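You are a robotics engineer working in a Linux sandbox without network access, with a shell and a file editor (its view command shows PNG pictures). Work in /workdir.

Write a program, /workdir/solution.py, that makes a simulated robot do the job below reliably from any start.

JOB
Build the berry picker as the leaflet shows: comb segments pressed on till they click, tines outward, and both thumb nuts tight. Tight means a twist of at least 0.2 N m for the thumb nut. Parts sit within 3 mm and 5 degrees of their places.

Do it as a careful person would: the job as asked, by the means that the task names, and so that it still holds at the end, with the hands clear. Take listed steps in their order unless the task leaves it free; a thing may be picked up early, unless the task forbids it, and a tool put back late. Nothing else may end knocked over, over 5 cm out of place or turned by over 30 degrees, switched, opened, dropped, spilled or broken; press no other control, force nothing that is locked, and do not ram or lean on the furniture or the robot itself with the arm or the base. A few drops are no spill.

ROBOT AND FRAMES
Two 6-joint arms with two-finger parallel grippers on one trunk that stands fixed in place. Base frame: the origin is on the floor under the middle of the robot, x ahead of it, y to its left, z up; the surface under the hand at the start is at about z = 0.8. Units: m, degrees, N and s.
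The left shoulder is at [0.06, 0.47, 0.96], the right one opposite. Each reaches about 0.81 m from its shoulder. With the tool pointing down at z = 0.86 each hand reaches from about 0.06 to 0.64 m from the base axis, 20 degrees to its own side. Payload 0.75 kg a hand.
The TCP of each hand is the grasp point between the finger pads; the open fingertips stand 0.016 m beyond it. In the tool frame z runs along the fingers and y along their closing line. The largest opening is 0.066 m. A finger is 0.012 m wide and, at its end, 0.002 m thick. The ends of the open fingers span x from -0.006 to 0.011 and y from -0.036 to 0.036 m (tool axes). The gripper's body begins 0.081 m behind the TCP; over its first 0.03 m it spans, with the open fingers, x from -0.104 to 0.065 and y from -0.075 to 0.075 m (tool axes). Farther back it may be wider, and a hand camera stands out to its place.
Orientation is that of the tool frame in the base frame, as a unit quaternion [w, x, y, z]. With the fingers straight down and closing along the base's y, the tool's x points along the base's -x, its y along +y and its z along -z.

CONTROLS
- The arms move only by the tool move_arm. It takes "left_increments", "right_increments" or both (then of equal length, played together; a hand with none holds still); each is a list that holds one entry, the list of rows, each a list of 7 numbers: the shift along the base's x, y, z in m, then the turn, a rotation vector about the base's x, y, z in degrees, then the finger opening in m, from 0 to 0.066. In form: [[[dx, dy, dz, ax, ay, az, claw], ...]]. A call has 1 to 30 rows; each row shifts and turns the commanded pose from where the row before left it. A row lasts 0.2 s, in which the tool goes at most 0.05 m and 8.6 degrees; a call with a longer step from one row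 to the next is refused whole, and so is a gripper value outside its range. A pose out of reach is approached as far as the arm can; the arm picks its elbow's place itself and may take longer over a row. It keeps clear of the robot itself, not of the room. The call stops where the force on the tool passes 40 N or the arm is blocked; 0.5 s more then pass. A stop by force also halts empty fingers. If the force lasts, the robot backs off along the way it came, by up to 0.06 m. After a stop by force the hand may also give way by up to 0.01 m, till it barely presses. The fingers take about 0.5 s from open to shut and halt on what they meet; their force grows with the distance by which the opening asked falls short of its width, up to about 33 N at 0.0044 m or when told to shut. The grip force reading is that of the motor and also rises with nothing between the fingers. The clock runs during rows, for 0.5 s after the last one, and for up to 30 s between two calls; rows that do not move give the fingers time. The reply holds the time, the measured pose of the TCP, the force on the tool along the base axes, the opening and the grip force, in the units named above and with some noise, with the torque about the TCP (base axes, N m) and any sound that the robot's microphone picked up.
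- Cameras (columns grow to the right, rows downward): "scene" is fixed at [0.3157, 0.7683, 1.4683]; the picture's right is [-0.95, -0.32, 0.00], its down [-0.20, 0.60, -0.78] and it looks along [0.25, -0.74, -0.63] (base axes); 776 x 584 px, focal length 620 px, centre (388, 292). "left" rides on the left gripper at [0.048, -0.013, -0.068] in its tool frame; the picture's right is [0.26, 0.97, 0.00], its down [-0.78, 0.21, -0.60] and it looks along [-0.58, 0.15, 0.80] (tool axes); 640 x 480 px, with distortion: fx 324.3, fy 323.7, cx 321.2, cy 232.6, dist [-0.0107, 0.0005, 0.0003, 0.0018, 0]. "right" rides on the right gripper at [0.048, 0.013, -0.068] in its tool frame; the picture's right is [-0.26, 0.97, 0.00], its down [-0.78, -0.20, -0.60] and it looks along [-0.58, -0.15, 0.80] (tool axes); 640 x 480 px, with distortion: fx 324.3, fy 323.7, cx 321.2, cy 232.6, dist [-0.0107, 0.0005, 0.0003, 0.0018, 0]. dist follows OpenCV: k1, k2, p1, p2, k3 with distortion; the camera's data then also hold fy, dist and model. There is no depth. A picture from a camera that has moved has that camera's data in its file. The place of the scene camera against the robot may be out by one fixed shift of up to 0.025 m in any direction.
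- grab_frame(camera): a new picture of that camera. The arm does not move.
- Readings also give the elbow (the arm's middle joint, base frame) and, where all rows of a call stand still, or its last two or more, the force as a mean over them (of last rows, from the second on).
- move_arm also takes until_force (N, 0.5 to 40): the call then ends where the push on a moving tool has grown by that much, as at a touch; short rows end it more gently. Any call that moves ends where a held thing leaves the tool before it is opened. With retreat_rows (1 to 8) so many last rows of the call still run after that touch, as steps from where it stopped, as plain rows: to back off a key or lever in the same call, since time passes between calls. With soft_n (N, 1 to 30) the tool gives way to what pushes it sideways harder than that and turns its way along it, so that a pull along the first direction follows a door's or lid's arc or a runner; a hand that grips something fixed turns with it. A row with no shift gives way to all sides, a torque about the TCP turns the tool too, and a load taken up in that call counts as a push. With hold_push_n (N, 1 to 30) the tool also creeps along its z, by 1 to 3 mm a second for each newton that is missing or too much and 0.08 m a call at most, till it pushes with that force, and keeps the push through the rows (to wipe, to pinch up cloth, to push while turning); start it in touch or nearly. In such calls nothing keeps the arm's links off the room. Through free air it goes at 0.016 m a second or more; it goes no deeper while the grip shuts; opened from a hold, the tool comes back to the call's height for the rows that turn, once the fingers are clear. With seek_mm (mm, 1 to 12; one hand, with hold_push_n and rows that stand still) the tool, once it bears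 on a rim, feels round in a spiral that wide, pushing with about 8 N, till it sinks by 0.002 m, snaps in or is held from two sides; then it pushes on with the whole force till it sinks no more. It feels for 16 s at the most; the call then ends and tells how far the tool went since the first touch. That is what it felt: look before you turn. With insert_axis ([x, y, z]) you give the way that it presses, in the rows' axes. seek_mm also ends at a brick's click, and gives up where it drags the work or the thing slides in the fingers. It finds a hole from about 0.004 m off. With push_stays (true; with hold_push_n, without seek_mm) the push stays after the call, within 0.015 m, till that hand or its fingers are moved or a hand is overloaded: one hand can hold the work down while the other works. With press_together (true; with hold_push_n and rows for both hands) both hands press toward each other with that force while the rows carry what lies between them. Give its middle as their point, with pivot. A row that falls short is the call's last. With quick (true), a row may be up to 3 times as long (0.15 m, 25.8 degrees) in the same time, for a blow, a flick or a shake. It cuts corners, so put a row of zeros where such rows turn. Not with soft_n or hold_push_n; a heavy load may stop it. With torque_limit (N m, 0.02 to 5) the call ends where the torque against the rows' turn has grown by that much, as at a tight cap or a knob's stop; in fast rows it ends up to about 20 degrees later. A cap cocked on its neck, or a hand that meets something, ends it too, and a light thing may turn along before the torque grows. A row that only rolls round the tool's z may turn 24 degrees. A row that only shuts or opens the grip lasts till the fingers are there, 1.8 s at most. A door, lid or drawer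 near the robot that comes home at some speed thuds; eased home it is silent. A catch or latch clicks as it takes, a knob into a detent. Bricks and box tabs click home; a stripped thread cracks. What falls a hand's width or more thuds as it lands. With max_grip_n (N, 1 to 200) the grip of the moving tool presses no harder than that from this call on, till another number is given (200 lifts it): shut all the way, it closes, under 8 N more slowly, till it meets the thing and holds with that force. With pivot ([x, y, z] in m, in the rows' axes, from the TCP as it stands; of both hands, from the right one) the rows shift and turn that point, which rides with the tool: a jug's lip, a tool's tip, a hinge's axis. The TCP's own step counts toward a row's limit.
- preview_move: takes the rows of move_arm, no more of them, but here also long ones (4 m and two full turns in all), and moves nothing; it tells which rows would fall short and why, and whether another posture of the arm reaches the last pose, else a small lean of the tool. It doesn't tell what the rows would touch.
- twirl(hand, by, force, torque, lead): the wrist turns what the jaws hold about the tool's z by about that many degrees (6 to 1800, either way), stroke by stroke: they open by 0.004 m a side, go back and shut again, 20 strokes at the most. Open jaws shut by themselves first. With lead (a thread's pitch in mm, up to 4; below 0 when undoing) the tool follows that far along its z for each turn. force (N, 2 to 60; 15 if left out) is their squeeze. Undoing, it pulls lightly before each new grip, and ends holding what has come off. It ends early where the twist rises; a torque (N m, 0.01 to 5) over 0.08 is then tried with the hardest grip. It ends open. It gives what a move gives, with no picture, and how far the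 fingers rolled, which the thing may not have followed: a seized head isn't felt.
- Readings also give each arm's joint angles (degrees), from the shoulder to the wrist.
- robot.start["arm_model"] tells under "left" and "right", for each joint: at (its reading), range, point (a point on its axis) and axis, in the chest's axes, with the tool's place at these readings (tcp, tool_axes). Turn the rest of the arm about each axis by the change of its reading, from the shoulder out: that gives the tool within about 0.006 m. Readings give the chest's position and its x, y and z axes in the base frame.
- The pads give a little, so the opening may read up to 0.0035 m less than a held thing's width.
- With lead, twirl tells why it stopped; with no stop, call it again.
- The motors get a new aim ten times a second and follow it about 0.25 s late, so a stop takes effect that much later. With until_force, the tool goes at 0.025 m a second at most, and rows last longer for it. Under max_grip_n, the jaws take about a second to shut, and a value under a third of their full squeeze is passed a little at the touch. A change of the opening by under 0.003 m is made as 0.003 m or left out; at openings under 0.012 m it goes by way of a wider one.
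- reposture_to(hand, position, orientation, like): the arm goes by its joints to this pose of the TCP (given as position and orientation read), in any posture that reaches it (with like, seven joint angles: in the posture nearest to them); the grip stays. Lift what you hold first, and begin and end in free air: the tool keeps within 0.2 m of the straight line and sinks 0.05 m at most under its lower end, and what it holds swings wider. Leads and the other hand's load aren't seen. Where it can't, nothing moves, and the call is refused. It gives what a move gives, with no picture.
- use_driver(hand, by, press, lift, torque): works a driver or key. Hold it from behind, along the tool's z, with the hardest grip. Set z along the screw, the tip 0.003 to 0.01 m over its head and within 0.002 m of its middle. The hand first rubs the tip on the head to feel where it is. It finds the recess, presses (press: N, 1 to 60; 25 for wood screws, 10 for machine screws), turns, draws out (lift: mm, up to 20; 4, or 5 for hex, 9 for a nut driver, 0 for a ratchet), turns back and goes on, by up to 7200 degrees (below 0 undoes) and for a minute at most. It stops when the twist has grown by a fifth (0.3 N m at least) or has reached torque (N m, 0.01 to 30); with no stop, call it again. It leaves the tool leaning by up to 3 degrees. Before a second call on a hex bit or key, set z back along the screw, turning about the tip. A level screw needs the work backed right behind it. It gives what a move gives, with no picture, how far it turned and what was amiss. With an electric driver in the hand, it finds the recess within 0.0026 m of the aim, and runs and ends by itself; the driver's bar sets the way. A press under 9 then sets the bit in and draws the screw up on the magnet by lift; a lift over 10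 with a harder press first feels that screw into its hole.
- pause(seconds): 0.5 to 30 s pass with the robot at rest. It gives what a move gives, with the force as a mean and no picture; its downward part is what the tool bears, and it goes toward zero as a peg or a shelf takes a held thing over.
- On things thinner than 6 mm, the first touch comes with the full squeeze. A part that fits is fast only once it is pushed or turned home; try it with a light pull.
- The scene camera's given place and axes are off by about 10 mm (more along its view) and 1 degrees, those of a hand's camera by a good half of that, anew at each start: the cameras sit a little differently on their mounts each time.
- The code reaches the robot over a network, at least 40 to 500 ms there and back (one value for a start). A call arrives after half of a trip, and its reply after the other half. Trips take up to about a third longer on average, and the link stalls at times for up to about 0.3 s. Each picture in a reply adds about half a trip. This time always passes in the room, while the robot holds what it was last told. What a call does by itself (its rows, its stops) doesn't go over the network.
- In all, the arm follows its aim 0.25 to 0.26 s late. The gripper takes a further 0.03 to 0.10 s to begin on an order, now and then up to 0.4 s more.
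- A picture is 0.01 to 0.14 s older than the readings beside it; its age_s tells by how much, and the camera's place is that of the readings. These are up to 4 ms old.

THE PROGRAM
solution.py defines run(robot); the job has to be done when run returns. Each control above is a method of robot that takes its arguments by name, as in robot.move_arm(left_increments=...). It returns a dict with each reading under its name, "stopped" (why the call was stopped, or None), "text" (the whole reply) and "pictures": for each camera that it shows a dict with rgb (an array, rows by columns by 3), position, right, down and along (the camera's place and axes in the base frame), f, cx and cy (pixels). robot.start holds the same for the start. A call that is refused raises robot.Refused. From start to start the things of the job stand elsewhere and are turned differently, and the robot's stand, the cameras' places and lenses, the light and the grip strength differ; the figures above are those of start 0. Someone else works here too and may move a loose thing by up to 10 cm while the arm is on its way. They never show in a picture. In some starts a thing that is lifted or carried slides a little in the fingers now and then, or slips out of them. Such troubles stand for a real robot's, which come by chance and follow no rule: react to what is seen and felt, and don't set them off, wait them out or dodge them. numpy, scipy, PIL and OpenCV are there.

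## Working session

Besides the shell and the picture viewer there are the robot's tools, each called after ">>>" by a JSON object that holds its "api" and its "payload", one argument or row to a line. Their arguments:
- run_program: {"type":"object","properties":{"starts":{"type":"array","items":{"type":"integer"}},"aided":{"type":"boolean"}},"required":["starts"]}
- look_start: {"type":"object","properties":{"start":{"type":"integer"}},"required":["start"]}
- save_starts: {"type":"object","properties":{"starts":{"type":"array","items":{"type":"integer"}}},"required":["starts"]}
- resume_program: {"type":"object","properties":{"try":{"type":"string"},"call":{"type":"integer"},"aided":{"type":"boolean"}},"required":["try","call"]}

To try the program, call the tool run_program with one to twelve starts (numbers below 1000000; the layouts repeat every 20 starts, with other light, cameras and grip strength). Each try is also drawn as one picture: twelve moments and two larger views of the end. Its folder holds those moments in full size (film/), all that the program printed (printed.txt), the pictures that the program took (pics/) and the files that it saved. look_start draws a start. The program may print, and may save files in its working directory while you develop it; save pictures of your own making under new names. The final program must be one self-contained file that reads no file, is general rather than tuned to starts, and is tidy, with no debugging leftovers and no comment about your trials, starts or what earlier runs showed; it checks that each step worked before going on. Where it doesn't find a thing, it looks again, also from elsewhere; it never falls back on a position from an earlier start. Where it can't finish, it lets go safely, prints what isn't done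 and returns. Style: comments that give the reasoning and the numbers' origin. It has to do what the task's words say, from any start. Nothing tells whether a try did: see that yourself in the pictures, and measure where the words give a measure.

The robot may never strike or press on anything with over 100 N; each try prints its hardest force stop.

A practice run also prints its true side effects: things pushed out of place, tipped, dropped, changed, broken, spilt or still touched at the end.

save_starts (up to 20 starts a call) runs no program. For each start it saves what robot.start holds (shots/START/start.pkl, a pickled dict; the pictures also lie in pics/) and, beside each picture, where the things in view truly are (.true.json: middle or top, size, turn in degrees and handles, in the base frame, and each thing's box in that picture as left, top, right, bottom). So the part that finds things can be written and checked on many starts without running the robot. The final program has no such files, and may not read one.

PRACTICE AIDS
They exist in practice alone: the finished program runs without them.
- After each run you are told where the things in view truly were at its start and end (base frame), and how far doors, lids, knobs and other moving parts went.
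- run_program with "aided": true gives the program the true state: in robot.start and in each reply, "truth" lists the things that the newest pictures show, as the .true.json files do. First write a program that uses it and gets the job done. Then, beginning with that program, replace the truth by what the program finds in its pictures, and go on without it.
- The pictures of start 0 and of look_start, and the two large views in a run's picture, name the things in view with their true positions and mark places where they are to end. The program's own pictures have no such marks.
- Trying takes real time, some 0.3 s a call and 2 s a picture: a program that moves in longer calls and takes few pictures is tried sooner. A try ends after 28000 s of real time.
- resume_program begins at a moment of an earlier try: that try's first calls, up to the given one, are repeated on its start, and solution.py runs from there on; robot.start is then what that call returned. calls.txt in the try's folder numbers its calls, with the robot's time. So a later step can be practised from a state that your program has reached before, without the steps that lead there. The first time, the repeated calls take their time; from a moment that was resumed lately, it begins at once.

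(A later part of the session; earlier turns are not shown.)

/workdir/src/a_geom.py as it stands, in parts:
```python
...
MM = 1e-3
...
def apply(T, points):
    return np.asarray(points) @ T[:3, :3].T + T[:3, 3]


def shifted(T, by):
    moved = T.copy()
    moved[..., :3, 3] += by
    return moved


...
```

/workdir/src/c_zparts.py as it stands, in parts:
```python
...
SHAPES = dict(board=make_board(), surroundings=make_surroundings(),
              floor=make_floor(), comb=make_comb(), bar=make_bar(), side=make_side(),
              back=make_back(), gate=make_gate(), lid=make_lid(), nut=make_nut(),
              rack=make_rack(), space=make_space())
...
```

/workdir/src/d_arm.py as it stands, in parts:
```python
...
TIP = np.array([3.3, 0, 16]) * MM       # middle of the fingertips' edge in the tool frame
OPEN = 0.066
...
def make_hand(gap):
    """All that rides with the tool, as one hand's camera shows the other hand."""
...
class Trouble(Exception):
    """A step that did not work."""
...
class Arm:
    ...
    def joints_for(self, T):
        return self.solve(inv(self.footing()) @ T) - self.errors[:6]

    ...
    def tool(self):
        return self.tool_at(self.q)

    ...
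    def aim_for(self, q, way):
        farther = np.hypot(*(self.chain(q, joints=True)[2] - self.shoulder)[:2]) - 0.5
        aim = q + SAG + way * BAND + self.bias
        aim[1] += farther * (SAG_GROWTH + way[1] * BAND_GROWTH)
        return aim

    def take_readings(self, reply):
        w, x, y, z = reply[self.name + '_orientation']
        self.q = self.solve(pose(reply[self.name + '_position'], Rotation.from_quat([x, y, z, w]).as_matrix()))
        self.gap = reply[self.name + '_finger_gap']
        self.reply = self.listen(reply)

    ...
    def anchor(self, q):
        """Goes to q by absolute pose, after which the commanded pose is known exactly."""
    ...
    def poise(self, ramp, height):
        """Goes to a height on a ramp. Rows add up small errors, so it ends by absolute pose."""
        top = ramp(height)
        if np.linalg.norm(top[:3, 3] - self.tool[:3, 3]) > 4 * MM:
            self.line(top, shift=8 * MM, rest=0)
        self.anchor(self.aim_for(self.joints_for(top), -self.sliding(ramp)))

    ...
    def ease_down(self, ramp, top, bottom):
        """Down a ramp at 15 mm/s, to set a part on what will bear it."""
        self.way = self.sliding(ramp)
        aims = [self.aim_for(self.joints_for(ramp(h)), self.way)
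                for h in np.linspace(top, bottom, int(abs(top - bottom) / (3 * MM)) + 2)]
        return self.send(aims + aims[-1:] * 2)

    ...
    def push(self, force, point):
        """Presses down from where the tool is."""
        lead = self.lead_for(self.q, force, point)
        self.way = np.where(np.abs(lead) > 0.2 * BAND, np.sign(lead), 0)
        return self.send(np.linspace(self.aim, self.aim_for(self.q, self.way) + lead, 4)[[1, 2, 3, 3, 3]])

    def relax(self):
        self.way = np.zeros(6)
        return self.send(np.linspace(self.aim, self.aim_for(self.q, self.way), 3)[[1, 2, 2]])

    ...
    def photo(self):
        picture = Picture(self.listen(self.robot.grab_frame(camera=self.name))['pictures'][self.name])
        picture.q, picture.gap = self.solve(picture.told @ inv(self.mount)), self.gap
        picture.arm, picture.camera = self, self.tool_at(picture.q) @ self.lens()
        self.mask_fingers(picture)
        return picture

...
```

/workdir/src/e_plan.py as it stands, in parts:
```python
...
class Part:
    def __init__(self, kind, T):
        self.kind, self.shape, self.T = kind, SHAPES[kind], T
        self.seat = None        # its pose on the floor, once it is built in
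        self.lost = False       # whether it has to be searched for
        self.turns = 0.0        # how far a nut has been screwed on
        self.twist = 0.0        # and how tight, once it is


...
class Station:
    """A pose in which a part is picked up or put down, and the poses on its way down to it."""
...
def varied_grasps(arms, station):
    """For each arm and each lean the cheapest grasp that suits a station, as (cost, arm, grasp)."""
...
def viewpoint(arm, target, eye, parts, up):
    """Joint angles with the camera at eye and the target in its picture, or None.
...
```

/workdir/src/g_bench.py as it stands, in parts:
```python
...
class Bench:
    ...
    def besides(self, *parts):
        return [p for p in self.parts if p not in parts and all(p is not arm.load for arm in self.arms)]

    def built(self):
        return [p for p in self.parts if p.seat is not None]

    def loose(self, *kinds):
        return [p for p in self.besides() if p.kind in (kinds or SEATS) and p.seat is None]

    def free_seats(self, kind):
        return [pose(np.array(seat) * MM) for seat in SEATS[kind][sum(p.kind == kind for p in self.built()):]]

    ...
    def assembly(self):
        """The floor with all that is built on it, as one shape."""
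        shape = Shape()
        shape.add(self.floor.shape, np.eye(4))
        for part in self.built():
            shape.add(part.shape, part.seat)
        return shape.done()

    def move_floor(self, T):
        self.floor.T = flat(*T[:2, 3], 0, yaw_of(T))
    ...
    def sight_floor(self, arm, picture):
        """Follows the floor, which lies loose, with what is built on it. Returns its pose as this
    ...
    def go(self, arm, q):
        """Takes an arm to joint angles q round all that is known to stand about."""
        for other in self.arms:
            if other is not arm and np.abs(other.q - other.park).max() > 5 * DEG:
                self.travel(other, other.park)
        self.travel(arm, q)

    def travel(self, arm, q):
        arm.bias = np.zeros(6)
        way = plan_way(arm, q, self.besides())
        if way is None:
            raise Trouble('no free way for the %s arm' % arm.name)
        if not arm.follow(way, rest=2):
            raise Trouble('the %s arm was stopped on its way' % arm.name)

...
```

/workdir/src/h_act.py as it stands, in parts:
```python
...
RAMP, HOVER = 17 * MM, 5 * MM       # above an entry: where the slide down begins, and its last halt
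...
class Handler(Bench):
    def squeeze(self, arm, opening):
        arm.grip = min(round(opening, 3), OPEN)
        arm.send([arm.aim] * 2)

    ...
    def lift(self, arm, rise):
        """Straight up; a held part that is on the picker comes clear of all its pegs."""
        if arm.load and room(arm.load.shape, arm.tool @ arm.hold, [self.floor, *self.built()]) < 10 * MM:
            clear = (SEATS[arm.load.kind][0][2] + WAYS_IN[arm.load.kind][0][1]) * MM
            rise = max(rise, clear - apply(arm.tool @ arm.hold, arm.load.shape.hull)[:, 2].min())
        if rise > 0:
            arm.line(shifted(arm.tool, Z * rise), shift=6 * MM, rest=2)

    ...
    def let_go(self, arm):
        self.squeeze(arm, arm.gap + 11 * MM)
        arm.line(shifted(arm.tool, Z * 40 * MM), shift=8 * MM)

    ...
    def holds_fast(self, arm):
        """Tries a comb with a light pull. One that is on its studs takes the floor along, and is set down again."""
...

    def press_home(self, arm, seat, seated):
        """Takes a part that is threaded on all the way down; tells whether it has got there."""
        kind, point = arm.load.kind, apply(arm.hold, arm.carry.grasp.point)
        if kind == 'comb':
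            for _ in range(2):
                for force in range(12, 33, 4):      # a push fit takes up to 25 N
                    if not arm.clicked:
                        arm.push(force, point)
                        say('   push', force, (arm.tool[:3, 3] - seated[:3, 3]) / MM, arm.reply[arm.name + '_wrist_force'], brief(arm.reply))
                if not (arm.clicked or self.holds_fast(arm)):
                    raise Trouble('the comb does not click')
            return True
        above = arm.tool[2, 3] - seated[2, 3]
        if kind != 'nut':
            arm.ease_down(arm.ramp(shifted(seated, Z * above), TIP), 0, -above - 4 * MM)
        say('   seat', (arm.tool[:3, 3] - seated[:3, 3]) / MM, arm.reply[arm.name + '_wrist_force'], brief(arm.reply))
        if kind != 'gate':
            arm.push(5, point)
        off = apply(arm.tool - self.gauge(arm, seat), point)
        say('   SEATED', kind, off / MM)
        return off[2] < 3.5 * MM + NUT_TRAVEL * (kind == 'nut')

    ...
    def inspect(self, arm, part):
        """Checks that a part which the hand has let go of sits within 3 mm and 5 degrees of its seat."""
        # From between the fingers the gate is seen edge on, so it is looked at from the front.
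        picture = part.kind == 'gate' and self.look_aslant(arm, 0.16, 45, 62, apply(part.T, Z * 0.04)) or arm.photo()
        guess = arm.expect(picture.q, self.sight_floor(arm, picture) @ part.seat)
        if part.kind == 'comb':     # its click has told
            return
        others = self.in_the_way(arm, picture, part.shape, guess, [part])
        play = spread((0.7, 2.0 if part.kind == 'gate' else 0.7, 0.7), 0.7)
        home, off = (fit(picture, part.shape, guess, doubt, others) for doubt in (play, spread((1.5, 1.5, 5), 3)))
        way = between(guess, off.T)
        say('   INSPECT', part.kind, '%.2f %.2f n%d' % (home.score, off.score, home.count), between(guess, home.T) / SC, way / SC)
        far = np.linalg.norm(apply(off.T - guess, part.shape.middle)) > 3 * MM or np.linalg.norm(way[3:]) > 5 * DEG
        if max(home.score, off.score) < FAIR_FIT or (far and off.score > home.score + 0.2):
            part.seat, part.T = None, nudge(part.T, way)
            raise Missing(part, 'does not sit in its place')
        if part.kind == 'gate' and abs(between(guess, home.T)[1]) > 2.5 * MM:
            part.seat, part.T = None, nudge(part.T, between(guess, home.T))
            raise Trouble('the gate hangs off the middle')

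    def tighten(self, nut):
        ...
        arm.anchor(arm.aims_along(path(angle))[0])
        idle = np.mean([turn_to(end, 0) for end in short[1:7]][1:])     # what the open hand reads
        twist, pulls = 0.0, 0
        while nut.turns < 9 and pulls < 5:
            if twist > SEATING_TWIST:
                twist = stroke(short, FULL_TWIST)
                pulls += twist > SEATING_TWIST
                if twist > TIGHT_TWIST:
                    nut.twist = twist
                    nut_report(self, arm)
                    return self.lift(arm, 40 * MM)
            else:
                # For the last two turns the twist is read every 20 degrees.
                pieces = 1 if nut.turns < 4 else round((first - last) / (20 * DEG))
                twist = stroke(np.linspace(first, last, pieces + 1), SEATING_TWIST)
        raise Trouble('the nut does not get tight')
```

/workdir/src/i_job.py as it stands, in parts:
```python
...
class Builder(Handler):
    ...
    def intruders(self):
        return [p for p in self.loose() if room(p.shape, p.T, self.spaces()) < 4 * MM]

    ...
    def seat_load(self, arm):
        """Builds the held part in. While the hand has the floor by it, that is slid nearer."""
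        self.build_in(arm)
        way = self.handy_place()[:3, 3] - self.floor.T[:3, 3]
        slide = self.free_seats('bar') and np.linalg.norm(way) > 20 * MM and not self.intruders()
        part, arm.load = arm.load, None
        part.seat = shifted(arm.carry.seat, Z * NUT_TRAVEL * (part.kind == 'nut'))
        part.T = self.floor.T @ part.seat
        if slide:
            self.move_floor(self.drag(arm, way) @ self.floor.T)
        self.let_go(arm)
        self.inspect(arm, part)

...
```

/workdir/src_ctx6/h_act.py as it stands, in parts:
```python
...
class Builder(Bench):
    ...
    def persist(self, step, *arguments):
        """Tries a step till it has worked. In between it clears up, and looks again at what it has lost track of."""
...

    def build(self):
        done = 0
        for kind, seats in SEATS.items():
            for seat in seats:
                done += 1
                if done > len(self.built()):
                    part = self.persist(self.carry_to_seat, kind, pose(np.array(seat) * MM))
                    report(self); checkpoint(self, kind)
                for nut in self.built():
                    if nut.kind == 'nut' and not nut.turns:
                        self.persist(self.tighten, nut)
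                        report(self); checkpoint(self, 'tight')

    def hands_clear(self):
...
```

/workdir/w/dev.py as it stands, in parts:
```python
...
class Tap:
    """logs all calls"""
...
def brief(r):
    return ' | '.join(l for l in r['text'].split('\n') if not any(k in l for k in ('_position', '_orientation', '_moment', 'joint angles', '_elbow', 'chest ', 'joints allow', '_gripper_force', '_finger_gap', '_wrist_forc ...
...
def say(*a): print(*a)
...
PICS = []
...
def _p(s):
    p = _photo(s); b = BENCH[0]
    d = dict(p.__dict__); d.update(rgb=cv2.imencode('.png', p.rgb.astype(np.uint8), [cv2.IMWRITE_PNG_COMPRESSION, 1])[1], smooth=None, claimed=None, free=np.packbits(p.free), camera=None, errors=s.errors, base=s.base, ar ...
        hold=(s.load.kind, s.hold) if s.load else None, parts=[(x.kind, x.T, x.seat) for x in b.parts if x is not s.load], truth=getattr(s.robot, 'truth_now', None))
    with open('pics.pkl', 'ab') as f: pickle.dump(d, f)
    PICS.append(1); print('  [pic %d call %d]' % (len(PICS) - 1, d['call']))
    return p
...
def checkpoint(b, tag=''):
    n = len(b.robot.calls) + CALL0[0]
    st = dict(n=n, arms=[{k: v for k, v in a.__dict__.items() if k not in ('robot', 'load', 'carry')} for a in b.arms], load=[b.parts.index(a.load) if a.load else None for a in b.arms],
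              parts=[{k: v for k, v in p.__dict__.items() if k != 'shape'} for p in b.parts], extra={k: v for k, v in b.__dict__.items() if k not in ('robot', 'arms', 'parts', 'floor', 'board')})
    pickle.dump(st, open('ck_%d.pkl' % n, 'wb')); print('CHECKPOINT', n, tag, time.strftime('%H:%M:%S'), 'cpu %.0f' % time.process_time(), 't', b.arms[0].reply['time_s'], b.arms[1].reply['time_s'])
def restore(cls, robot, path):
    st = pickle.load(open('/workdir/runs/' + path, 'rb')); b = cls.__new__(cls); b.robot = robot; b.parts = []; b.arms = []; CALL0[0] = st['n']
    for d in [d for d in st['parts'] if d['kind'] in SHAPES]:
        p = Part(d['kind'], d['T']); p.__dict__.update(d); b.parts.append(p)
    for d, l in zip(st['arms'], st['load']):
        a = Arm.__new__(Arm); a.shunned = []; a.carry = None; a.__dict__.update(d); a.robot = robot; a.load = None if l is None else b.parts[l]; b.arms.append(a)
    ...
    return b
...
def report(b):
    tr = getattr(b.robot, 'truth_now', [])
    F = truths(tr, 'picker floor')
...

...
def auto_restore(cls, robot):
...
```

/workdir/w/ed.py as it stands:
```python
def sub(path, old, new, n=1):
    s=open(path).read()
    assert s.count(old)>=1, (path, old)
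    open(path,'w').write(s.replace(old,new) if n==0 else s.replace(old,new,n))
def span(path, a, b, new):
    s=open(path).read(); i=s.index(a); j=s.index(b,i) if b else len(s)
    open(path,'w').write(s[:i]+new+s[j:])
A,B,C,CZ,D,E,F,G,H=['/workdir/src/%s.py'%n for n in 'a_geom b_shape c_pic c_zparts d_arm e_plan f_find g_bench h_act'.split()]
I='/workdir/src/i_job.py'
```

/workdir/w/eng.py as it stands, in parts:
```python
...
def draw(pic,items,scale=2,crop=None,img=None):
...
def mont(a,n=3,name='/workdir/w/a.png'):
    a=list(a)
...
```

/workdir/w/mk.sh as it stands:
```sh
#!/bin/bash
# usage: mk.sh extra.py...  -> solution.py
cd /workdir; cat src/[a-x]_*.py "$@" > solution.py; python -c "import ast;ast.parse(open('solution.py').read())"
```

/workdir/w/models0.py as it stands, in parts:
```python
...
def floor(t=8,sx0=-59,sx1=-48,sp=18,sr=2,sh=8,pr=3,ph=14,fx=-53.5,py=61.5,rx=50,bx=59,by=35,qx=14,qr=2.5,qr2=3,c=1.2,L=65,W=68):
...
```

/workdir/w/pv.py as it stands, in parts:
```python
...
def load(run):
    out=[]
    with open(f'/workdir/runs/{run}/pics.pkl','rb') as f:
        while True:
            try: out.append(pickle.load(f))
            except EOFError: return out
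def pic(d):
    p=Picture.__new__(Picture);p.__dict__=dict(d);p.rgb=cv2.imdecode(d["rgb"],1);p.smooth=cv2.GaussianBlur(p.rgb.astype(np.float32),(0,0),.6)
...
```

```bash
cd /workdir && cat src/a_geom.py src/c_pic.py
```

```text
import functools
import itertools

import cv2
import numpy as np
from scipy.optimize import linprog
from scipy.spatial import ConvexHull
from scipy.spatial.transform import Rotation

# ---------------------------------------------------------------------------
# Poses are 4 x 4 matrices; lengths in m and angles in rad unless a name or
# a factor (MM, DEG) says otherwise.
# ---------------------------------------------------------------------------
MM = 1e-3
DEG = np.pi / 180
X, Y, Z = np.eye(3)


def rot(vector):
    return cv2.Rodrigues(np.asarray(vector, float))[0]


def rotvec(matrix):
    return Rotation.from_matrix(matrix[:3, :3]).as_rotvec()


def pose(at=(0, 0, 0), turn=None):
    T = np.eye(4)
    T[:3, 3] = at
    if turn is not None:
        T[:3, :3] = turn
    return T


def flat(x, y, z, yaw=0.0):
    return pose((x, y, z), rot(Z * yaw))


def inv(T):
    return pose(-T[:3, :3].T @ T[:3, 3], T[:3, :3].T)


def apply(T, points):
    return np.asarray(points) @ T[:3, :3].T + T[:3, 3]


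def shifted(T, by):
    moved = T.copy()
    moved[..., :3, 3] += by
    return moved


def nudge(T, step):
    """T shifted by step[:3] and turned by step[3:], both in its own axes."""
    return T @ pose(step[:3], rot(step[3:]))


def between(A, B):
    """The step with which nudge takes A to B."""
    D = inv(A) @ B
    return np.r_[D[:3, 3], rotvec(D)]


def adjoint(T):
    """Turns a small step in T's own axes into the same step in T's parent frame."""
    A = np.zeros((6, 6))
    A[:3, :3] = A[3:, 3:] = T[:3, :3]
    A[:3, 3:] = np.cross(T[:3, 3], T[:3, :3].T).T
    return A


def yaw_of(T):
    return np.arctan2(T[1, 0] - T[0, 1], T[0, 0] + T[1, 1])


def tilt_of(T):
    return np.arccos(np.clip(T[2, 2], -1, 1))


def wrap(angle):
    return (angle + np.pi) % (2 * np.pi) - np.pi


def unit(v):
    return v / np.maximum(np.linalg.norm(v, axis=-1, keepdims=True), 1e-12)


def spread(shift_mm, turn_deg):
    """Covariance of a pose from the standard deviations of its six numbers."""
    return np.diag(np.r_[np.ones(3) * shift_mm * MM, np.ones(3) * turn_deg * DEG] ** 2)


def lying_doubt(T, shift_mm, turn_deg):
    """Covariance of the pose T of a thing that may have slid and turned on a level top.
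    Unless it stands upright, its height and its tilt are in doubt as well."""
    height, tilt = (0.2, 0.2) if tilt_of(T) < 1.5 * DEG else (min(shift_mm, 1.0), min(turn_deg, 2.0))
    A = adjoint(pose(turn=T[:3, :3].T))
    return A @ spread((shift_mm, shift_mm, height), (tilt, tilt, turn_deg)) @ A.T


# ---------------------------------------------------------------------------
# Pictures, and fitting a model's edges to them.
# ---------------------------------------------------------------------------
class Picture:
    def __init__(self, data):
        self.rgb = np.asarray(data['rgb'])
        self.smooth = cv2.GaussianBlur(self.rgb.astype(np.float32), (0, 0), 0.6)
        self.f = np.array([data['f'], data.get('fy', data['f'])])
        self.centre = np.array([data['cx'], data['cy']])
        self.dist = np.array(data.get('dist', np.zeros(5)), float)
        u, _, vt = np.linalg.svd(np.c_[data['right'], data['down'], data['along']])
        self.told = pose(data['position'], u @ vt)
        self.free = np.ones(self.rgb.shape[:2], bool)           # not covered by the fingers
        self.claimed = np.zeros(self.rgb.shape[:2], np.uint8)   # on an edge of something known

    def project(self, points):
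        """Pixels of points that are given in the camera's axes."""
        xy = points[..., :2] / np.maximum(points[..., 2:], 5 * MM)
        x, y = np.moveaxis(np.clip(xy, -2, 2), -1, 0)
        k1, k2, p1, p2, k3 = self.dist
        r2 = x * x + y * y
        k = 1 + r2 * (k1 + r2 * (k2 + r2 * k3))
        return np.stack([x * k + 2 * p1 * x * y + p2 * (r2 + 2 * x * x),
                         y * k + 2 * p2 * x * y + p1 * (r2 + 2 * y * y)], -1) * self.f + self.centre

    def rays(self, pixels):
        matrix = np.array([[self.f[0], 0, self.centre[0]], [0, self.f[1], self.centre[1]], [0, 0, 1]])
        xy = cv2.undistortPoints(np.array(pixels, float).reshape(-1, 1, 2), matrix, self.dist)[:, 0]
        return np.c_[xy, np.ones(len(xy))]

    def shows(self, pixels, border=3):
        height, width = self.free.shape
        u, v = np.moveaxis(np.round(pixels).astype(int), -1, 0)
        inside = (u >= border) & (u < width - border) & (v >= border) & (v < height - border)
        return inside & self.free[v.clip(0, height - 1), u.clip(0, width - 1)]

    def sample(self, pixels, image=None):
        pixels = pixels.astype(np.float32)
        return cv2.remap(self.smooth if image is None else image, pixels[..., 0], pixels[..., 1],
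                         cv2.INTER_CUBIC, borderMode=cv2.BORDER_REPLICATE)


def hues(rgb):
    """log(R/G) and log(G/B), which a shadow leaves alone; the 12 calms the noise in the dark."""
    logs = np.log(np.maximum(rgb, 0) + 12)
    return logs[..., 0] - logs[..., 1], logs[..., 1] - logs[..., 2], logs.mean(-1)


def soft(value, low, high):
    return np.clip((value - low) / (high - low), 0, 1)


def likeness(stuff, inner, outer):
    """How well (0.1 to 1) the colours on the two sides of an outline suit the part's stuff."""
    (u1, v1, l1), (u0, v0, l0) = hues(inner), hues(outer)
    glare = soft(l1 - l0, 0.1, 0.3) * soft(inner.min(-1), 140, 190)
    dark = soft(inner.max(-1), 200, 150) * (0.5 + 0.5 * soft(l0 - l1, -0.1, 0.1))
    grey = soft(v0 - u0 - v1 + u1, 0.06, 0.16) * soft(np.abs(u1) + np.abs(v1), 0.22, 0.14) * soft(l1, 5.55, 5.4)
    suits = np.choose(stuff, [
        soft(u1 - u0 + 0.3 * (v1 - v0), -0.02, 0.1) * soft(u1, 0.6, 0.4),    # wood
        soft(u1 - u0, 0.03, 0.25) * soft(u1, 0.15, 0.35),                    # red
        np.maximum(soft(v1 - v0, 0.03, 0.2) * soft(v1, 0.15, 0.35), glare),  # yellow, brass
        np.maximum(dark, grey),                                              # black, grey in the sun
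        np.ones_like(u1),                                                    # metal mirrors anything
        soft(l0 - l1, 0.0, 0.2),                                             # hole
        soft(u0 - u1, 0.0, 0.08),                                            # green board
        np.ones_like(u1)])                                                   # tine
    return 0.1 + 0.9 * suits


def visible_edges(picture, shape, T, others=()):
    """The model's edge points that the picture can show, for the model at T in the camera's axes.
    others are (shape, pose in the camera's axes) of things that may stand in the way."""
    eye = inv(T)[:3, 3]
    points, out, rim, seen = shape.outline(eye)
    in_camera = apply(T, points)
    pixels = picture.project(in_camera)
    keep = np.flatnonzero(seen & picture.shows(pixels) & (in_camera[:, 2] > 15 * MM))
    keep = keep[~shape.hides(points[keep], eye)]
    for other, U in others:
        back = inv(U)
        keep = keep[~other.hides(apply(back, in_camera[keep]), back[:3, 3], slack=-0.5 * MM)]
    along = picture.project(apply(T, points[keep] + shape.tangents[keep] * 0.2 * MM)) - pixels[keep]
    normal = unit(along)[:, ::-1] * (1, -1)
    outward = picture.project(apply(T, points[keep] + out[keep] * 0.2 * MM)) - pixels[keep]
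    normal *= np.where((normal * outward).sum(1) < 0, -1, 1)[:, None]
    return keep, points[keep], pixels[keep], normal, rim[keep]


def edge_profiles(picture, pixels, normal, stuff, rim, reach):
    """Along each point's normal, at whole pixels from -reach to reach: how much there is an
    edge (0 to 1, only at the steepest places), and where exactly it lies."""
    steps = np.arange(-reach - 3, reach + 4)
    line = pixels[:, None] + normal[:, None] * steps[:, None]
    aside = normal[:, None, ::-1] * (1.2, -1.2)
    before, here, after = (picture.sample(line + k * aside) for k in (-1, 0, 1))
    colour = (before + here + after) / 3
    slope = np.linalg.norm(colour[:, 2:] - colour[:, :-2], axis=2) / 2
    left, middle, right = slope[:, 1:-3], slope[:, 2:-2], slope[:, 3:-1]
    peak = (middle > left) & (middle >= right) & picture.shows(line[:, 3:-3], 2)
    where = steps[3:-3] + np.clip(0.5 * (left - right) / np.minimum(left - 2 * middle + right, -1e-6), -0.5, 0.5)
    # An edge that crosses the model's edge at an angle is not that edge.
    skew = np.linalg.norm(after - before, axis=2)[:, 3:-3] / 2.4
    contrast = middle / (2.0 + 0.03 * colour[:, 3:-3].mean(2))
    worth = peak * contrast ** 2 / (1 + contrast ** 2) * soft(skew / (middle + 1), 0.7, 0.3)
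    worth *= 1 - 0.7 * picture.sample(line[:, 3:-3], picture.claimed)
    suits = likeness(stuff[:, None], colour[:, 1:-5], colour[:, 5:-1])
    return worth * np.where(rim[:, None], suits, 0.7), where


def pixel_slopes(picture, T, points, normal):
    """How far each edge point moves along its normal for a small step of T."""
    p = apply(T, points)
    n = normal * picture.f
    g = np.c_[n, -(n * p[:, :2]).sum(1) / p[:, 2]] / p[:, 2:] @ T[:3, :3]
    return np.c_[g, np.cross(points, g)]


class Fit:
    """A model's pose in the camera's axes (T), what the picture alone tells about it (info,
    with pull, the gradient at T), and the share of the edge points in view that were met (score).
    count is the number of these points, and firm that of those which are not on tines."""

    def __init__(self, T, stuff, score=0.0, info=np.zeros((6, 6)), pull=np.zeros(6)):
        self.T, self.score, self.info, self.pull = T, score, info, pull
        self.count, self.firm = len(stuff), np.sum(stuff != TINE)


# Edges are found to about 0.4 px, but neighbours err alike; so each counts as 1.2 px.
EDGE_NOISE = 1.2


def refine(picture, shape, T, guess, covariance, others=(), widths=(3.0, 1.8, 1.1, 0.8)):
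    """Draws the model from T onto the nearest edges, ever more narrowly."""
    prior = np.linalg.inv(covariance)
    for width in widths:
        keep, points, pixels, normal, rim = visible_edges(picture, shape, T, others)
        if len(keep) < 8:
            return Fit(guess, shape.stuff[keep])
        worth, where = edge_profiles(picture, pixels, normal, shape.stuff[keep], rim, int(2.5 * width) + 1)
        J = pixel_slopes(picture, T, points, normal)
        gone, step = between(guess, T), np.zeros(6)
        for _ in range(5):
            miss = where - (J @ step)[:, None]
            share = worth * np.exp(-0.5 * (miss / width) ** 2)
            met = share.max(1)
            share *= TRUST[shape.stuff[keep], None] / (share.sum(1, keepdims=True) + 0.15)
            info = (J.T * share.sum(1)) @ J / EDGE_NOISE ** 2
            pull = J.T @ (share * miss).sum(1) / EDGE_NOISE ** 2
            change = np.linalg.solve(info + prior, pull - prior @ (gone + step))
            step += change
        T = nudge(T, step)
    score = np.average(met, weights=np.sqrt(TRUST[shape.stuff[keep]]))
    return Fit(T, shape.stuff[keep], score, info, pull - info @ change)


def fit(picture, shape, guess, covariance, others=(), tries=3):
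    """The best pose near a guess. Many poses that the guess allows are scored against the edge
    profiles, the best ones are bred on, and the winners are refined."""
    keep, points, pixels, normal, rim = visible_edges(picture, shape, guess, others)
    if len(keep) < 8:
        return Fit(guess, shape.stuff[keep])
    rng = np.random.default_rng(len(keep))
    some = rng.permutation(len(keep))[:260]
    root = np.linalg.cholesky(covariance)
    J = pixel_slopes(picture, guess, points[some], normal[some]) @ root
    reach = int(np.clip(2.8 * np.percentile(np.linalg.norm(J, axis=1), 85), 5, 70))
    worth, _ = edge_profiles(picture, pixels[some], normal[some], shape.stuff[keep[some]], rim[some], reach)
    # In these axes the guess is a unit ball, and gain tells the pixels moved for a unit step.
    _, gain, axes = np.linalg.svd(J / np.sqrt(len(some)), full_matrices=False)
    J, root = J @ axes.T, root @ axes.T
    offsets = np.arange(-reach, reach + 1)
    rows = np.arange(len(some))
    crowd = rng.normal(size=(2500, 6)) * np.where(gain > 2, 1.2, 0.3)
    for width in (4.0, 3.0, 2.2, 1.6, 1.2):
        bell = np.exp(-0.5 * (np.arange(-10, 11) / width) ** 2)
        padded = np.pad(worth, ((0, 0), (10, 10)))
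        near = np.max([padded[:, i:i + len(offsets)] * b for i, b in enumerate(bell) if b > 0.05], axis=0)
        near[:, [0, -1]] = 0
        cells = np.clip(np.rint(crowd @ J.T).astype(int) + reach, 0, 2 * reach)
        scores = near[rows, cells].mean(1) - 0.004 * (crowd ** 2).sum(1)
        best = distinct(crowd[np.argsort(-scores)[:300]], gain, 1.5 * width, 10)
        jitter = rng.normal(size=(len(best), 90, 6)) * np.minimum(0.5 * width / gain, 0.5)
        jitter[:, 0] = 0
        crowd = (best[:, None] + jitter).reshape(-1, 6)
    fits = [refine(picture, shape, nudge(guess, root @ c), guess, covariance, others)
            for c in distinct(best, gain, 3.0, tries)]
    for f in fits:      # a pose must not gain by hiding the edges that don't suit it
        f.score *= min(f.count / len(keep), 1)
    return max(fits, key=lambda f: f.score - 0.004 * surprise(between(guess, f.T), covariance))


def distinct(crowd, gain, pixels, most):
    """The first few of the crowd that lie that many pixels from each other."""
    kept = []
    while len(crowd) and len(kept) < most:
        kept.append(crowd[0])
        crowd = crowd[np.linalg.norm((crowd - crowd[0]) * gain, axis=1) > pixels]
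    return np.array(kept)


def surprise(step, covariance):
    return step @ np.linalg.solve(covariance, step)
```

```bash
cd /workdir/w && python - <<'E'
from ed import *
sub('dev.py',"with open('pics.pkl', 'ab') as f","with open('pics%02d.pkl' % (len(PICS) // 45), 'ab') as f")
sub('pv.py',"""    with open(f'/workdir/runs/{run}/pics.pkl','rb') as f:
        while True:
            try: out.append(pickle.load(f))
            except EOFError: return out
""","""    for name in sorted(glob.glob(f'/workdir/runs/{run}/pics*.pkl')):
      with open(name,'rb') as f:
        while True:
            try: out.append(pickle.load(f))
            except EOFError: break
    return out
""")
E
cat > r12.py <<'E'


@quiet
def run(robot):
    robot = Tap(robot); b = restore(Builder, robot, '032_start96/ck_195.pkl'); CALL0[0] = 222
    L, R = b.arms
    L.take_readings(robot.start); L.grip = 0.0
    print(L.tool, L.gap)
    SHAPES['hand'] = make_hand(0.022); hand = Part('hand', L.tool); b.parts.append(hand)
    comb = b.loose('comb')[0]; comb.T = b.floor.T @ shifted(b.free_seats('comb')[0], Z * .005)
    at = apply(comb.T, Z * .012)
    for off in [(0.0, -.13, .07), (-.10, -.08, .08), (.07, -.11, .08)]:
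        q = viewpoint(R, at, at + off, b.besides(), .1)
        if q is None: q = viewpoint(R, at, at + np.array(off) * (1.2, 1.2, 1.6), b.besides(), .2)
        print(off, q)
        if q is not None:
            b.travel(R, q); R.photo()
            print([t for t in robot.truth_now if t['name'] == 'comb segment'])
    b.travel(R, R.park); b.parts.remove(hand)
    L.photo()
    L.anchor(L.aim_for(L.q, np.zeros(6))); b.let_go(L); L.photo()
    print([t for t in robot.truth_now if t['name'] == 'comb segment'])
    checkpoint(b, 'x')
E
./mk.sh w/dev.py w/r12.py
```

```text
(no output)
```

>>> {"api": "resume_program", "payload": {
  "try": "032_start96",
  "call": 222,
  "aided": true
}}

```text
start 96: the program ran to its end; ended at 454 s after 12 calls; force stops 0; side effects: none; picture: runs/033_start96/film.png
truly, at the start (base frame, m): clamp bar middle [0.358, -0.241, 0.829], turned -65.0 degrees; picker side middle [0.505, 0.235, 0.852], turned -90.0 degrees; picker side middle [0.505, 0.175, 0.852], turned -90.0 degrees; picker back middle [0.555, -0.295, 0.852], turned -90.0 degrees; berry gate middle [0.505, -0.295, 0.847], turned -90.0 degrees; handle plate middle [0.335, -0.42, 0.84], turned -76.0 degrees; comb segment middle [0.429, 0.321, 0.824], turned 78.0 degrees; comb segment middle [0.345, 0.259, 0.824], turned -90.0 degrees; comb segment middle [0.274, 0.159, 0.824], turned -167.0 degrees; comb segment middle [0.28, -0.067, 0.824], turned 28.0 degrees; comb segment middle [0.449, 0.091, 0.824], turned 33.0 degrees; comb segment middle [0.366, 0.115, 0.824], turned -1.0 degrees; thumb nut middle [0.268, 0.017, 0.823], turned 79.0 degrees; thumb nut middle [0.262, -0.173, 0.823], turned -46.0 degrees; picker floor middle [0.425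, -0.045, 0.862], turned -90.0 degrees; picker work board middle [0.445, -0.045, 0.807], turned -90.0 degrees
truly, at the end (base frame, m): clamp bar middle [0.358, -0.241, 0.829], turned -65.0 degrees; picker side middle [0.505, 0.235, 0.852], turned -90.0 degrees; picker side middle [0.505, 0.175, 0.852], turned -90.0 degrees; picker back middle [0.555, -0.295, 0.852], turned -90.0 degrees; berry gate middle [0.505, -0.295, 0.847], turned -90.0 degrees; handle plate middle [0.335, -0.42, 0.84], turned -76.0 degrees; comb segment middle [0.329, -0.085, 0.84], turned -91.0 degrees; comb segment middle [0.329, -0.067, 0.834], turned -91.0 degrees; comb segment middle [0.331, -0.013, 0.834], turned -91.0 degrees; comb segment middle [0.331, 0.005, 0.834], turned -91.0 degrees; comb segment middle [0.33, -0.049, 0.834], turned -91.0 degrees; comb segment middle [0.33, -0.031, 0.834], turned -91.0 degrees; thumb nut middle [0.308, 0.058, 0.823], turned 52.0 degrees; thumb nut middle [0.262, -0.173, 0.823], turned -46.0 degrees; picker floor middle [0.423, -0.042, 0.862], turned -91.0 degrees; picker work board middle [0.445, -0.045, 0.807], turned -90.0 degrees
: [0.825, 0.843]}, {'name': 'comb segment', 'centre': [0.331, 0.005, 0.834], 'size': [0.017, 0.099, 0.018], 'yaw': -91.0, 'tilt': 0, 'foot_top_z': [0.825, 0.843]}, {'name': 'comb segment', 'centre': [0.33, -0.049, 0.834], 'size': [0.017, 0.099, 0.018], 'yaw': -91.0, 'tilt': 0, 'foot_top_z': [0.825, 0.843]}, {'name': 'comb segment', 'centre': [0.33, -0.031, 0.834], 'size': [0.017, 0.099, 0.018], 'yaw': -91.0, 'tilt': 0, 'foot_top_z': [0.825, 0.843]}]
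CHECKPOINT 234 x 21:03:40 cpu 1 t 453.7 448.9
```

```bash
cd /workdir/w && cut -c1-330 ../runs/033_start96/log.txt; cat > t61.py <<'E'
from pv import *
D=load('033_start96');out=[]
for i in range(min(4,len(D))):
    p=pic(D[i]);p.rgb=(p.rgb/255)**.5*255
    im=draw(p,[],3);out.append(im[380:860,640:1280] if i<3 else im[560:1040,640:1280])
mont(out,2)
E
python t61.py
```

```text
[[-0.01 -1.   -0.02 -0.06]
 [-0.9   0.02 -0.43 -0.03]
 [ 0.43  0.01 -0.9   0.04]
 [ 0.    0.    0.    1.  ]] 0.0215
(0.0, -0.13, 0.07) [ 0.6   0.36  1.82  0.63  0.92 -1.51]
  [pic 0 call 224]
[{'name': 'comb segment', 'centre': [0.33, -0.086, 0.84], 'size': [0.017, 0.099, 0.018], 'yaw': -91.0, 'tilt': 1, 'foot_top_z': [0.83, 0.85]}, {'name': 'comb segment', 'centre': [0.33, -0.068, 0.833], 'size': [0.017, 0.099, 0.018], 'yaw': -91.0, 'tilt': 0, 'foot_top_z': [0.824, 0.843]}, {'name': 'comb segment', 'centre': [0.33, 
(-0.1, -0.08, 0.08) [ 0.91  0.18  2.06 -0.03  0.47  0.14]
  [pic 1 call 226]
[{'name': 'comb segment', 'centre': [0.33, -0.086, 0.84], 'size': [0.017, 0.099, 0.018], 'yaw': -91.0, 'tilt': 1, 'foot_top_z': [0.83, 0.85]}, {'name': 'comb segment', 'centre': [0.329, -0.067, 0.833], 'size': [0.017, 0.099, 0.018], 'yaw': -91.0, 'tilt': 0, 'foot_top_z': [0.824, 0.843]}, {'name': 'comb segment', 'centre': [0.33,
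(0.07, -0.11, 0.08) [ 0.54  0.95  0.84  0.58  1.93 -1.04]
  [pic 2 call 228]
[{'name': 'comb segment', 'centre': [0.33, -0.085, 0.839], 'size': [0.017, 0.099, 0.018], 'yaw': -91.0, 'tilt': 1, 'foot_top_z': [0.829, 0.849]}, {'name': 'comb segment', 'centre': [0.329, -0.067, 0.833], 'size': [0.017, 0.099, 0.018], 'yaw': -91.0, 'tilt': 0, 'foot_top_z': [0.824, 0.843]}, {'name': 'comb segment', 'centre': [0.
  [pic 3 call 230]
  [pic 4 call 234]
[{'name': 'comb segment', 'centre': [0.329, -0.085, 0.84], 'size': [0.017, 0.099, 0.018], 'yaw': -91.0, 'tilt': 1, 'foot_top_z': [0.83, 0.85]}, {'name': 'comb segment', 'centre': [0.329, -0.067, 0.834], 'size': [0.017, 0.099, 0.018], 'yaw': -91.0, 'tilt': 0, 'foot_top_z': [0.825, 0.843]}, {'name': 'comb segment', 'centre': [0.33
CHECKPOINT 234 x 21:03:40 cpu 1 t 453.7 448.9
```

View /workdir/w/a.png

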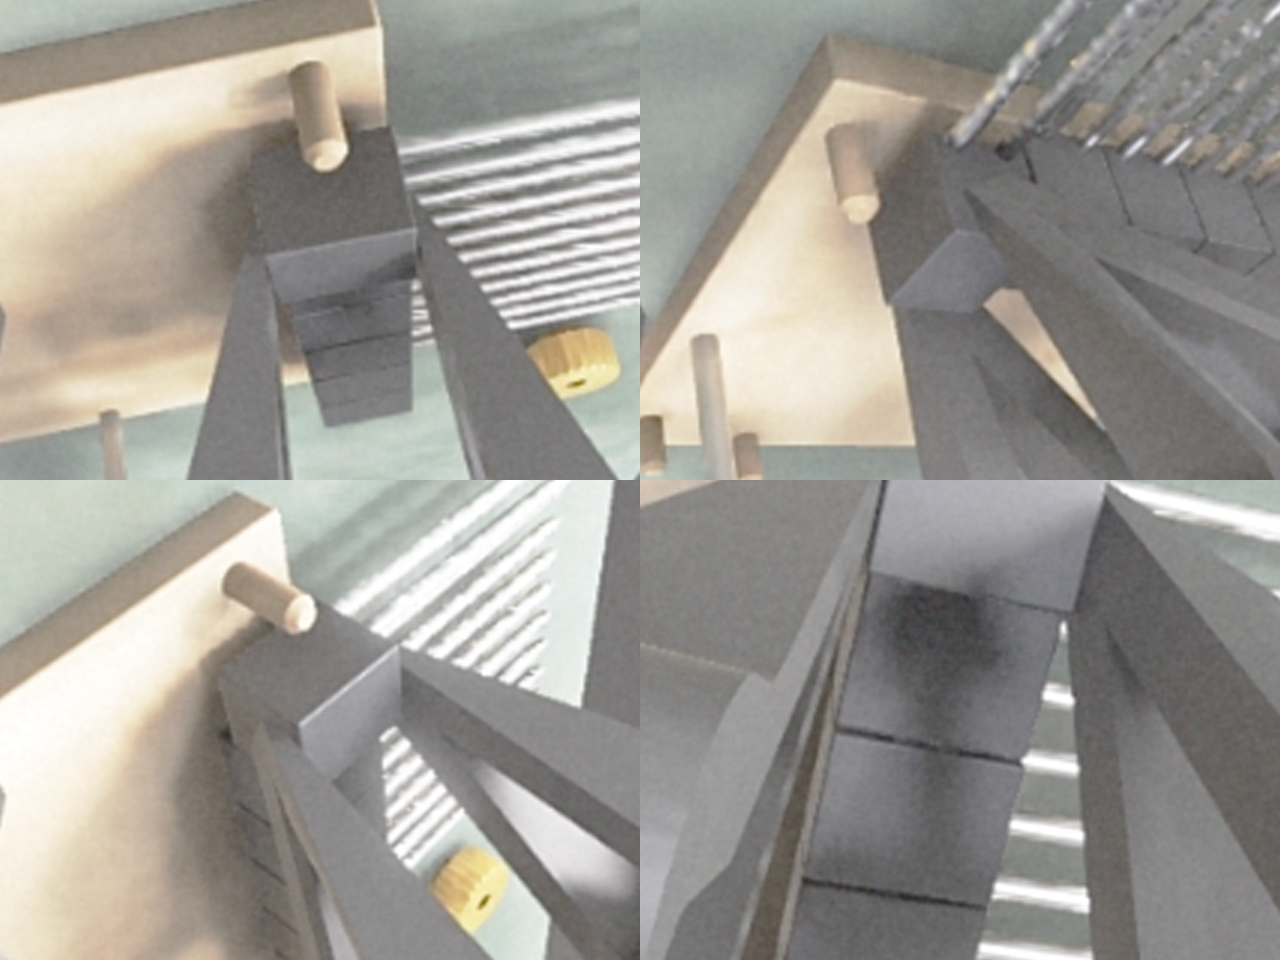

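```bash
cd /workdir/w && python - <<'E'
from ed import *
sub(H,"""    def press_home(self, arm, seat, seated):
        \"\"\"Takes a part that is threaded on all the way down; tells whether it has got there.\"\"\"
        kind, point = arm.load.kind, apply(arm.hold, arm.carry.grasp.point)
        if kind == 'comb':
            for _ in range(2):
                for force in range(12, 33, 4):      # a push fit takes up to 25 N
                    if not arm.clicked:
                        arm.push(force, point)
                        say('   push', force, (arm.tool[:3, 3] - seated[:3, 3]) / MM, arm.reply[arm.name + '_wrist_force'], brief(arm.reply))
                if not (arm.clicked or self.holds_fast(arm)):
                    raise Trouble('the comb does not click')
            return True
""","""    def press_for_click(self, arm, point):
        \"\"\"Presses ever harder, as a push fit takes up to 25 N; tells whether it has clicked.\"\"\"
        for force in range(12, 29, 4):
            if arm.clicked or not arm.push(force, point):
                break
            say('   push', force, apply(arm.tool, point) / MM, arm.reply[arm.name + '_wrist_force'], brief(arm.reply))
        return arm.clicked

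    def press_on_top(self, comb):
        \"\"\"For a comb that is on its studs but has not clicked: fingers that hold it by its ends may
        catch on its neighbour, so the shut fingers press on its top.\"\"\"
        above = Station('comb', shifted(comb.T, Z * 16 * MM), self.besides(comb))
        _, arm, grasp = min(varied_grasps(self.arms, above), key=lambda offer: offer[0], default=(0, None, None))
        if arm is None:
            raise Trouble('no hand can press on the comb')
        corner = TIP - X * 5 * MM * np.sign(round(grasp.T[2, 0], 2))      # the lower end of the tips' edge
        on_top = comb.seat @ shifted(grasp.T, Z * comb.shape.high[2] - apply(grasp.T, corner))
        arm.grip, arm.clicked = OPEN, False
        self.go(arm, arm.joints_for(shifted(self.floor.T @ on_top, Z * 30 * MM)))
        home = self.sight_floor(arm, arm.photo()) @ on_top
        self.squeeze(arm, 0.0)
        ramp = arm.ramp(shifted(home, Z * 5 * MM), corner)      # a comb stops 5 mm short of its click
        arm.poise(ramp, RAMP)
        arm.ease_down(ramp, RAMP, -2 * MM)
        comb.fast = self.press_for_click(arm, corner) or apply(arm.tool - home, corner)[2] < 1.5 * MM
        say('   ON TOP', arm.name, grasp.lean, comb.fast, apply(arm.tool - home, corner) / MM)
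        arm.relax()
        self.lift(arm, 40 * MM)
        if not comb.fast:
            raise Trouble('the comb does not click')

    def press_home(self, arm, seat, seated):
        \"\"\"Takes a part that is threaded on all the way down; tells whether it has got there.\"\"\"
        kind, point = arm.load.kind, apply(arm.hold, arm.carry.grasp.point)
        if kind == 'comb':
            if not (self.press_for_click(arm, point) or self.holds_fast(arm)):
                raise Trouble('the comb has missed its studs')
            return True
""")
sub(E,"""        self.turns = 0.0        # how far a nut has been screwed on
        self.twist = 0.0        # and how tight, once it is
""","""        self.turns = 0.0        # how far a nut has been screwed on
        self.fast = False       # whether a comb has clicked, or a nut is tight
""")
sub(H,"nut.twist = twist\n","nut.fast = True\n")
sub(I,"""                for nut in self.built():
                    if nut.kind == 'nut' and not nut.twist:
                        self.persist(lambda: nut.twist, self.tighten, nut)
                        report(self); checkpoint(self, 'tight')
""","""                for part in self.built():
                    if part.kind in fasten and not part.fast:
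                        self.persist(lambda: part.fast, fasten[part.kind], part)
                        report(self); checkpoint(self, 'fast')
""")
sub(I,"""    def build(self):
""","""    def build(self):
        fasten = dict(comb=self.press_on_top, nut=self.tighten)
""")
sub(I,"""        slide = self.free_seats('bar') and np.linalg.norm(way) > 20 * MM and not self.intruders()
        part, arm.load = arm.load, None
""","""        slide = self.free_seats('bar') and np.linalg.norm(way) > 20 * MM and not self.intruders()
        part, arm.load = arm.load, None
        part.fast = part.kind == 'comb' and arm.clicked
""")
sub(H,"""        if part.kind == 'comb':     # its click has told
""","""        if part.kind == 'comb':     # its click tells
""")
E
cat > r12.py <<'E'


@quiet
def run(robot):
    robot = Tap(robot); b = auto_restore(Builder, robot)
    comb = b.loose('comb')[0]; comb.seat = b.free_seats('comb')[0]; comb.T = b.floor.T @ comb.seat
    b.persist(lambda: comb.fast, b.press_on_top, comb)
    b.arms[0].photo(); report(b)
E
./mk.sh w/dev.py w/r12.py; tail -3 ../runs/033_start96/calls.txt; grep -n "ENTRY side\|CHECK \|miss\|SLID" ../runs/032_start95/log.txt | sed -n '/ENTRY side/,$p' | head -50 | cut -c1-200
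```

```text
232 451.6 s move_arm
233 453.7 s move_arm
234 453.9 s grab_frame
338:   ENTRY side 0 loops 1 sunk [[1.4, -1.2, 7.8]] [-3.7, 5.1, 1.0] time_s: 541.0
342:   CHECK [[1.0, -0.2, 7.9]]
347:   miss [[0.4, 0.2, 1.5]]
348:   ENTRY side 0 loops 1 sunk [[-0.4, -0.3, 6.1]] [0.0, -1.7, 3.8] time_s: 550.3
352:   CHECK [[-0.4, 0.3, 6.2]]
380:   miss [[-0.7, -0.2, -2.3]]
381:   ENTRY side 0 loops 1 sunk [[2.6, -1.5, 10.2]] [2.4, -3.8, 4.6] time_s: 593.3
385:   CHECK [[1.8, -0.7, 10.0]]
390:   miss [[-0.6, 0.4, 0.6]]
391:   ENTRY side 0 loops 1 sunk [[0.4, 0.3, 3.6]] [0.1, 2.0, 7.8] time_s: 604.4
395:   CHECK [[0.4, 0.5, 3.2]]
405:   miss [[-0.8, 0.1, 0.0]]
406:   ENTRY side 1 loops 1 sunk [[0.0, -0.2, 4.1]] [0.9, 0.3, 8.8] time_s: 619.9
410:   CHECK [[0.9, 0.0, 3.5]]
420:   miss [[-0.5, 0.7, 0.0]]
421:   ENTRY side 2 loops 1 sunk [[0.4, -0.4, 4.2]] [-4.4, 4.4, 4.4] time_s: 633.5
425:   CHECK [[1.0, -0.2, 3.8]]
435:   miss [[-1.1, -1.2, -0.3]]
440:   miss [[-1.1, -1.4, 0.4]]
445:   miss [[-1.2, -0.8, -1.0]]
450:   miss [[-1.2, -1.1, -0.9]]
451:   ENTRY side 3 loops 4 sunk [[-0.1, 1.2, 4.2]] [0.8, -9.1, 7.0] time_s: 659.6
455:   CHECK [[0.8, 1.5, 3.7]]
465:   miss [[0.4, 0.6, 0.4]]
466:   ENTRY side 4 loops 1 sunk [[-1.2, -1.7, 4.1]] [-3.5, 10.9, 7.3] time_s: 674.5
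470:   CHECK [[-1.1, -0.7, 3.5]]
480:   miss [[-1.7, 0.2, -0.4]]
485:   miss [[-1.5, -0.4, -0.2]]
490:   miss [[-1.1, -0.6, -0.6]]
491:   ENTRY side 5 loops 3 sunk [[0.3, 0.1, 3.6]] [-0.8, -5.6, 5.0] time_s: 696.6
495:   CHECK [[1.2, 0.2, 3.6]]
529:   fit      SLID 0.67 n65/65 [ 0.  -0.7 -1.  -0.3 -0.   0. ]
540:   fit      SLID 0.57 n66/66 [ 0.  -3.  -2.6 -4.2  0.1 -0.1]
542:   miss [[-1.0, 1.6, 1.5], [-1.5, 1.8, -3.9]]
547:   miss [[1.0, 1.7, -1.3], [0.9, 1.7, -1.5]]
552:   miss [[0.7, -0.2, 0.9], [0.5, -0.2, 0.8]]
557:   CHECK [[0.1, -0.8, 7.1], [0.0, -0.8, 7.0]]
592:   miss [[-2.2, 2.2, 1.5], [-1.3, 2.2, 1.4]]
598:   miss [[-0.2, -0.4, -0.2], [0.7, -0.4, 0.6]]
603:   CHECK [[-0.0, 0.4, 5.5], [-0.2, 0.4, 5.9]]
636:   miss [[-0.0, -1.2, -3.9], [0.4, -1.1, -4.9]]
641:   miss [[0.3, -0.8, -0.8], [0.1, -0.8, -0.5]]
647:   miss [[0.6, 0.2, -0.9], [0.7, 0.2, -0.8]]
652:   CHECK [[0.8, 0.0, 5.5], [0.8, 0.0, 5.0]]
688:   fit      SLID 0.70 n47/47 [-0.1  0.5 -1.9  0.2 -0.  -0. ]
694:   miss [[0.4, 0.7, -0.6]]
699:   CHECK [[-0.5, -1.6, 8.0]]
849:   miss [[-0.5, 0.8, -1.2]]
854:   CHECK [[-0.1, -0.2, 5.3]]
```

>>> {"api": "resume_program", "payload": {
  "try": "033_start96",
  "call": 234,
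  "aided": true
}}

```text
start 96: the program ran to its end; ended at 478 s after 12 calls; force stops 0; side effects: none; picture: runs/034_start96/film.png
truly, at the start (base frame, m): clamp bar middle [0.358, -0.241, 0.829], turned -65.0 degrees; picker side middle [0.505, 0.235, 0.852], turned -90.0 degrees; picker side middle [0.505, 0.175, 0.852], turned -90.0 degrees; picker back middle [0.555, -0.295, 0.852], turned -90.0 degrees; berry gate middle [0.505, -0.295, 0.847], turned -90.0 degrees; handle plate middle [0.335, -0.42, 0.84], turned -76.0 degrees; comb segment middle [0.429, 0.321, 0.824], turned 78.0 degrees; comb segment middle [0.345, 0.259, 0.824], turned -90.0 degrees; comb segment middle [0.274, 0.159, 0.824], turned -167.0 degrees; comb segment middle [0.28, -0.067, 0.824], turned 28.0 degrees; comb segment middle [0.449, 0.091, 0.824], turned 33.0 degrees; comb segment middle [0.366, 0.115, 0.824], turned -1.0 degrees; thumb nut middle [0.268, 0.017, 0.823], turned 79.0 degrees; thumb nut middle [0.262, -0.173, 0.823], turned -46.0 degrees; picker floor middle [0.425, -0.045, 0.862], turned -90.0 degrees; picker work board middle [0.445, -0.045, 0.807], turned -90.0 degrees
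truly, at the end (base frame, m): clamp bar middle [0.358, -0.241, 0.829], turned -65.0 degrees; picker side middle [0.505, 0.235, 0.852], turned -90.0 degrees; picker side middle [0.505, 0.175, 0.852], turned -90.0 degrees; picker back middle [0.555, -0.295, 0.852], turned -90.0 degrees; berry gate middle [0.505, -0.295, 0.847], turned -90.0 degrees; handle plate middle [0.335, -0.42, 0.84], turned -76.0 degrees; comb segment middle [0.329, -0.085, 0.834], turned -91.0 degrees; comb segment middle [0.329, -0.067, 0.834], turned -91.0 degrees; comb segment middle [0.331, -0.013, 0.834], turned -91.0 degrees; comb segment middle [0.331, 0.005, 0.834], turned -91.0 degrees; comb segment middle [0.33, -0.049, 0.834], turned -91.0 degrees; comb segment middle [0.33, -0.031, 0.834], turned -91.0 degrees; thumb nut middle [0.308, 0.058, 0.823], turned 52.0 degrees; thumb nut middle [0.262, -0.173, 0.823], turned -46.0 degrees; picker floor middle [0.423, -0.042, 0.862], turned -91.0 degrees; picker work board middle [0.445, -0.045, 0.807], turned -90.0 degrees
   ON TOP right 0 True [ 0.47  0.13 -0.14]
  [pic 1 call 246]
TRUTH floor [-2.  3. -1.] [('comb', -54.7, -44.6, 10.0, 0, 0), ('comb', -55.0, -26.6, 10.0, 0, 0), ('comb', -54.0, 27.4, 10.0, 0, 0), ('comb', -54.3, 45.4, 10.0, 0, 0), ('comb', -54.4, -8.6, 10.0, 0, 0), ('comb', -54.7, 9.4, 10.0, 0, 0)]
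```

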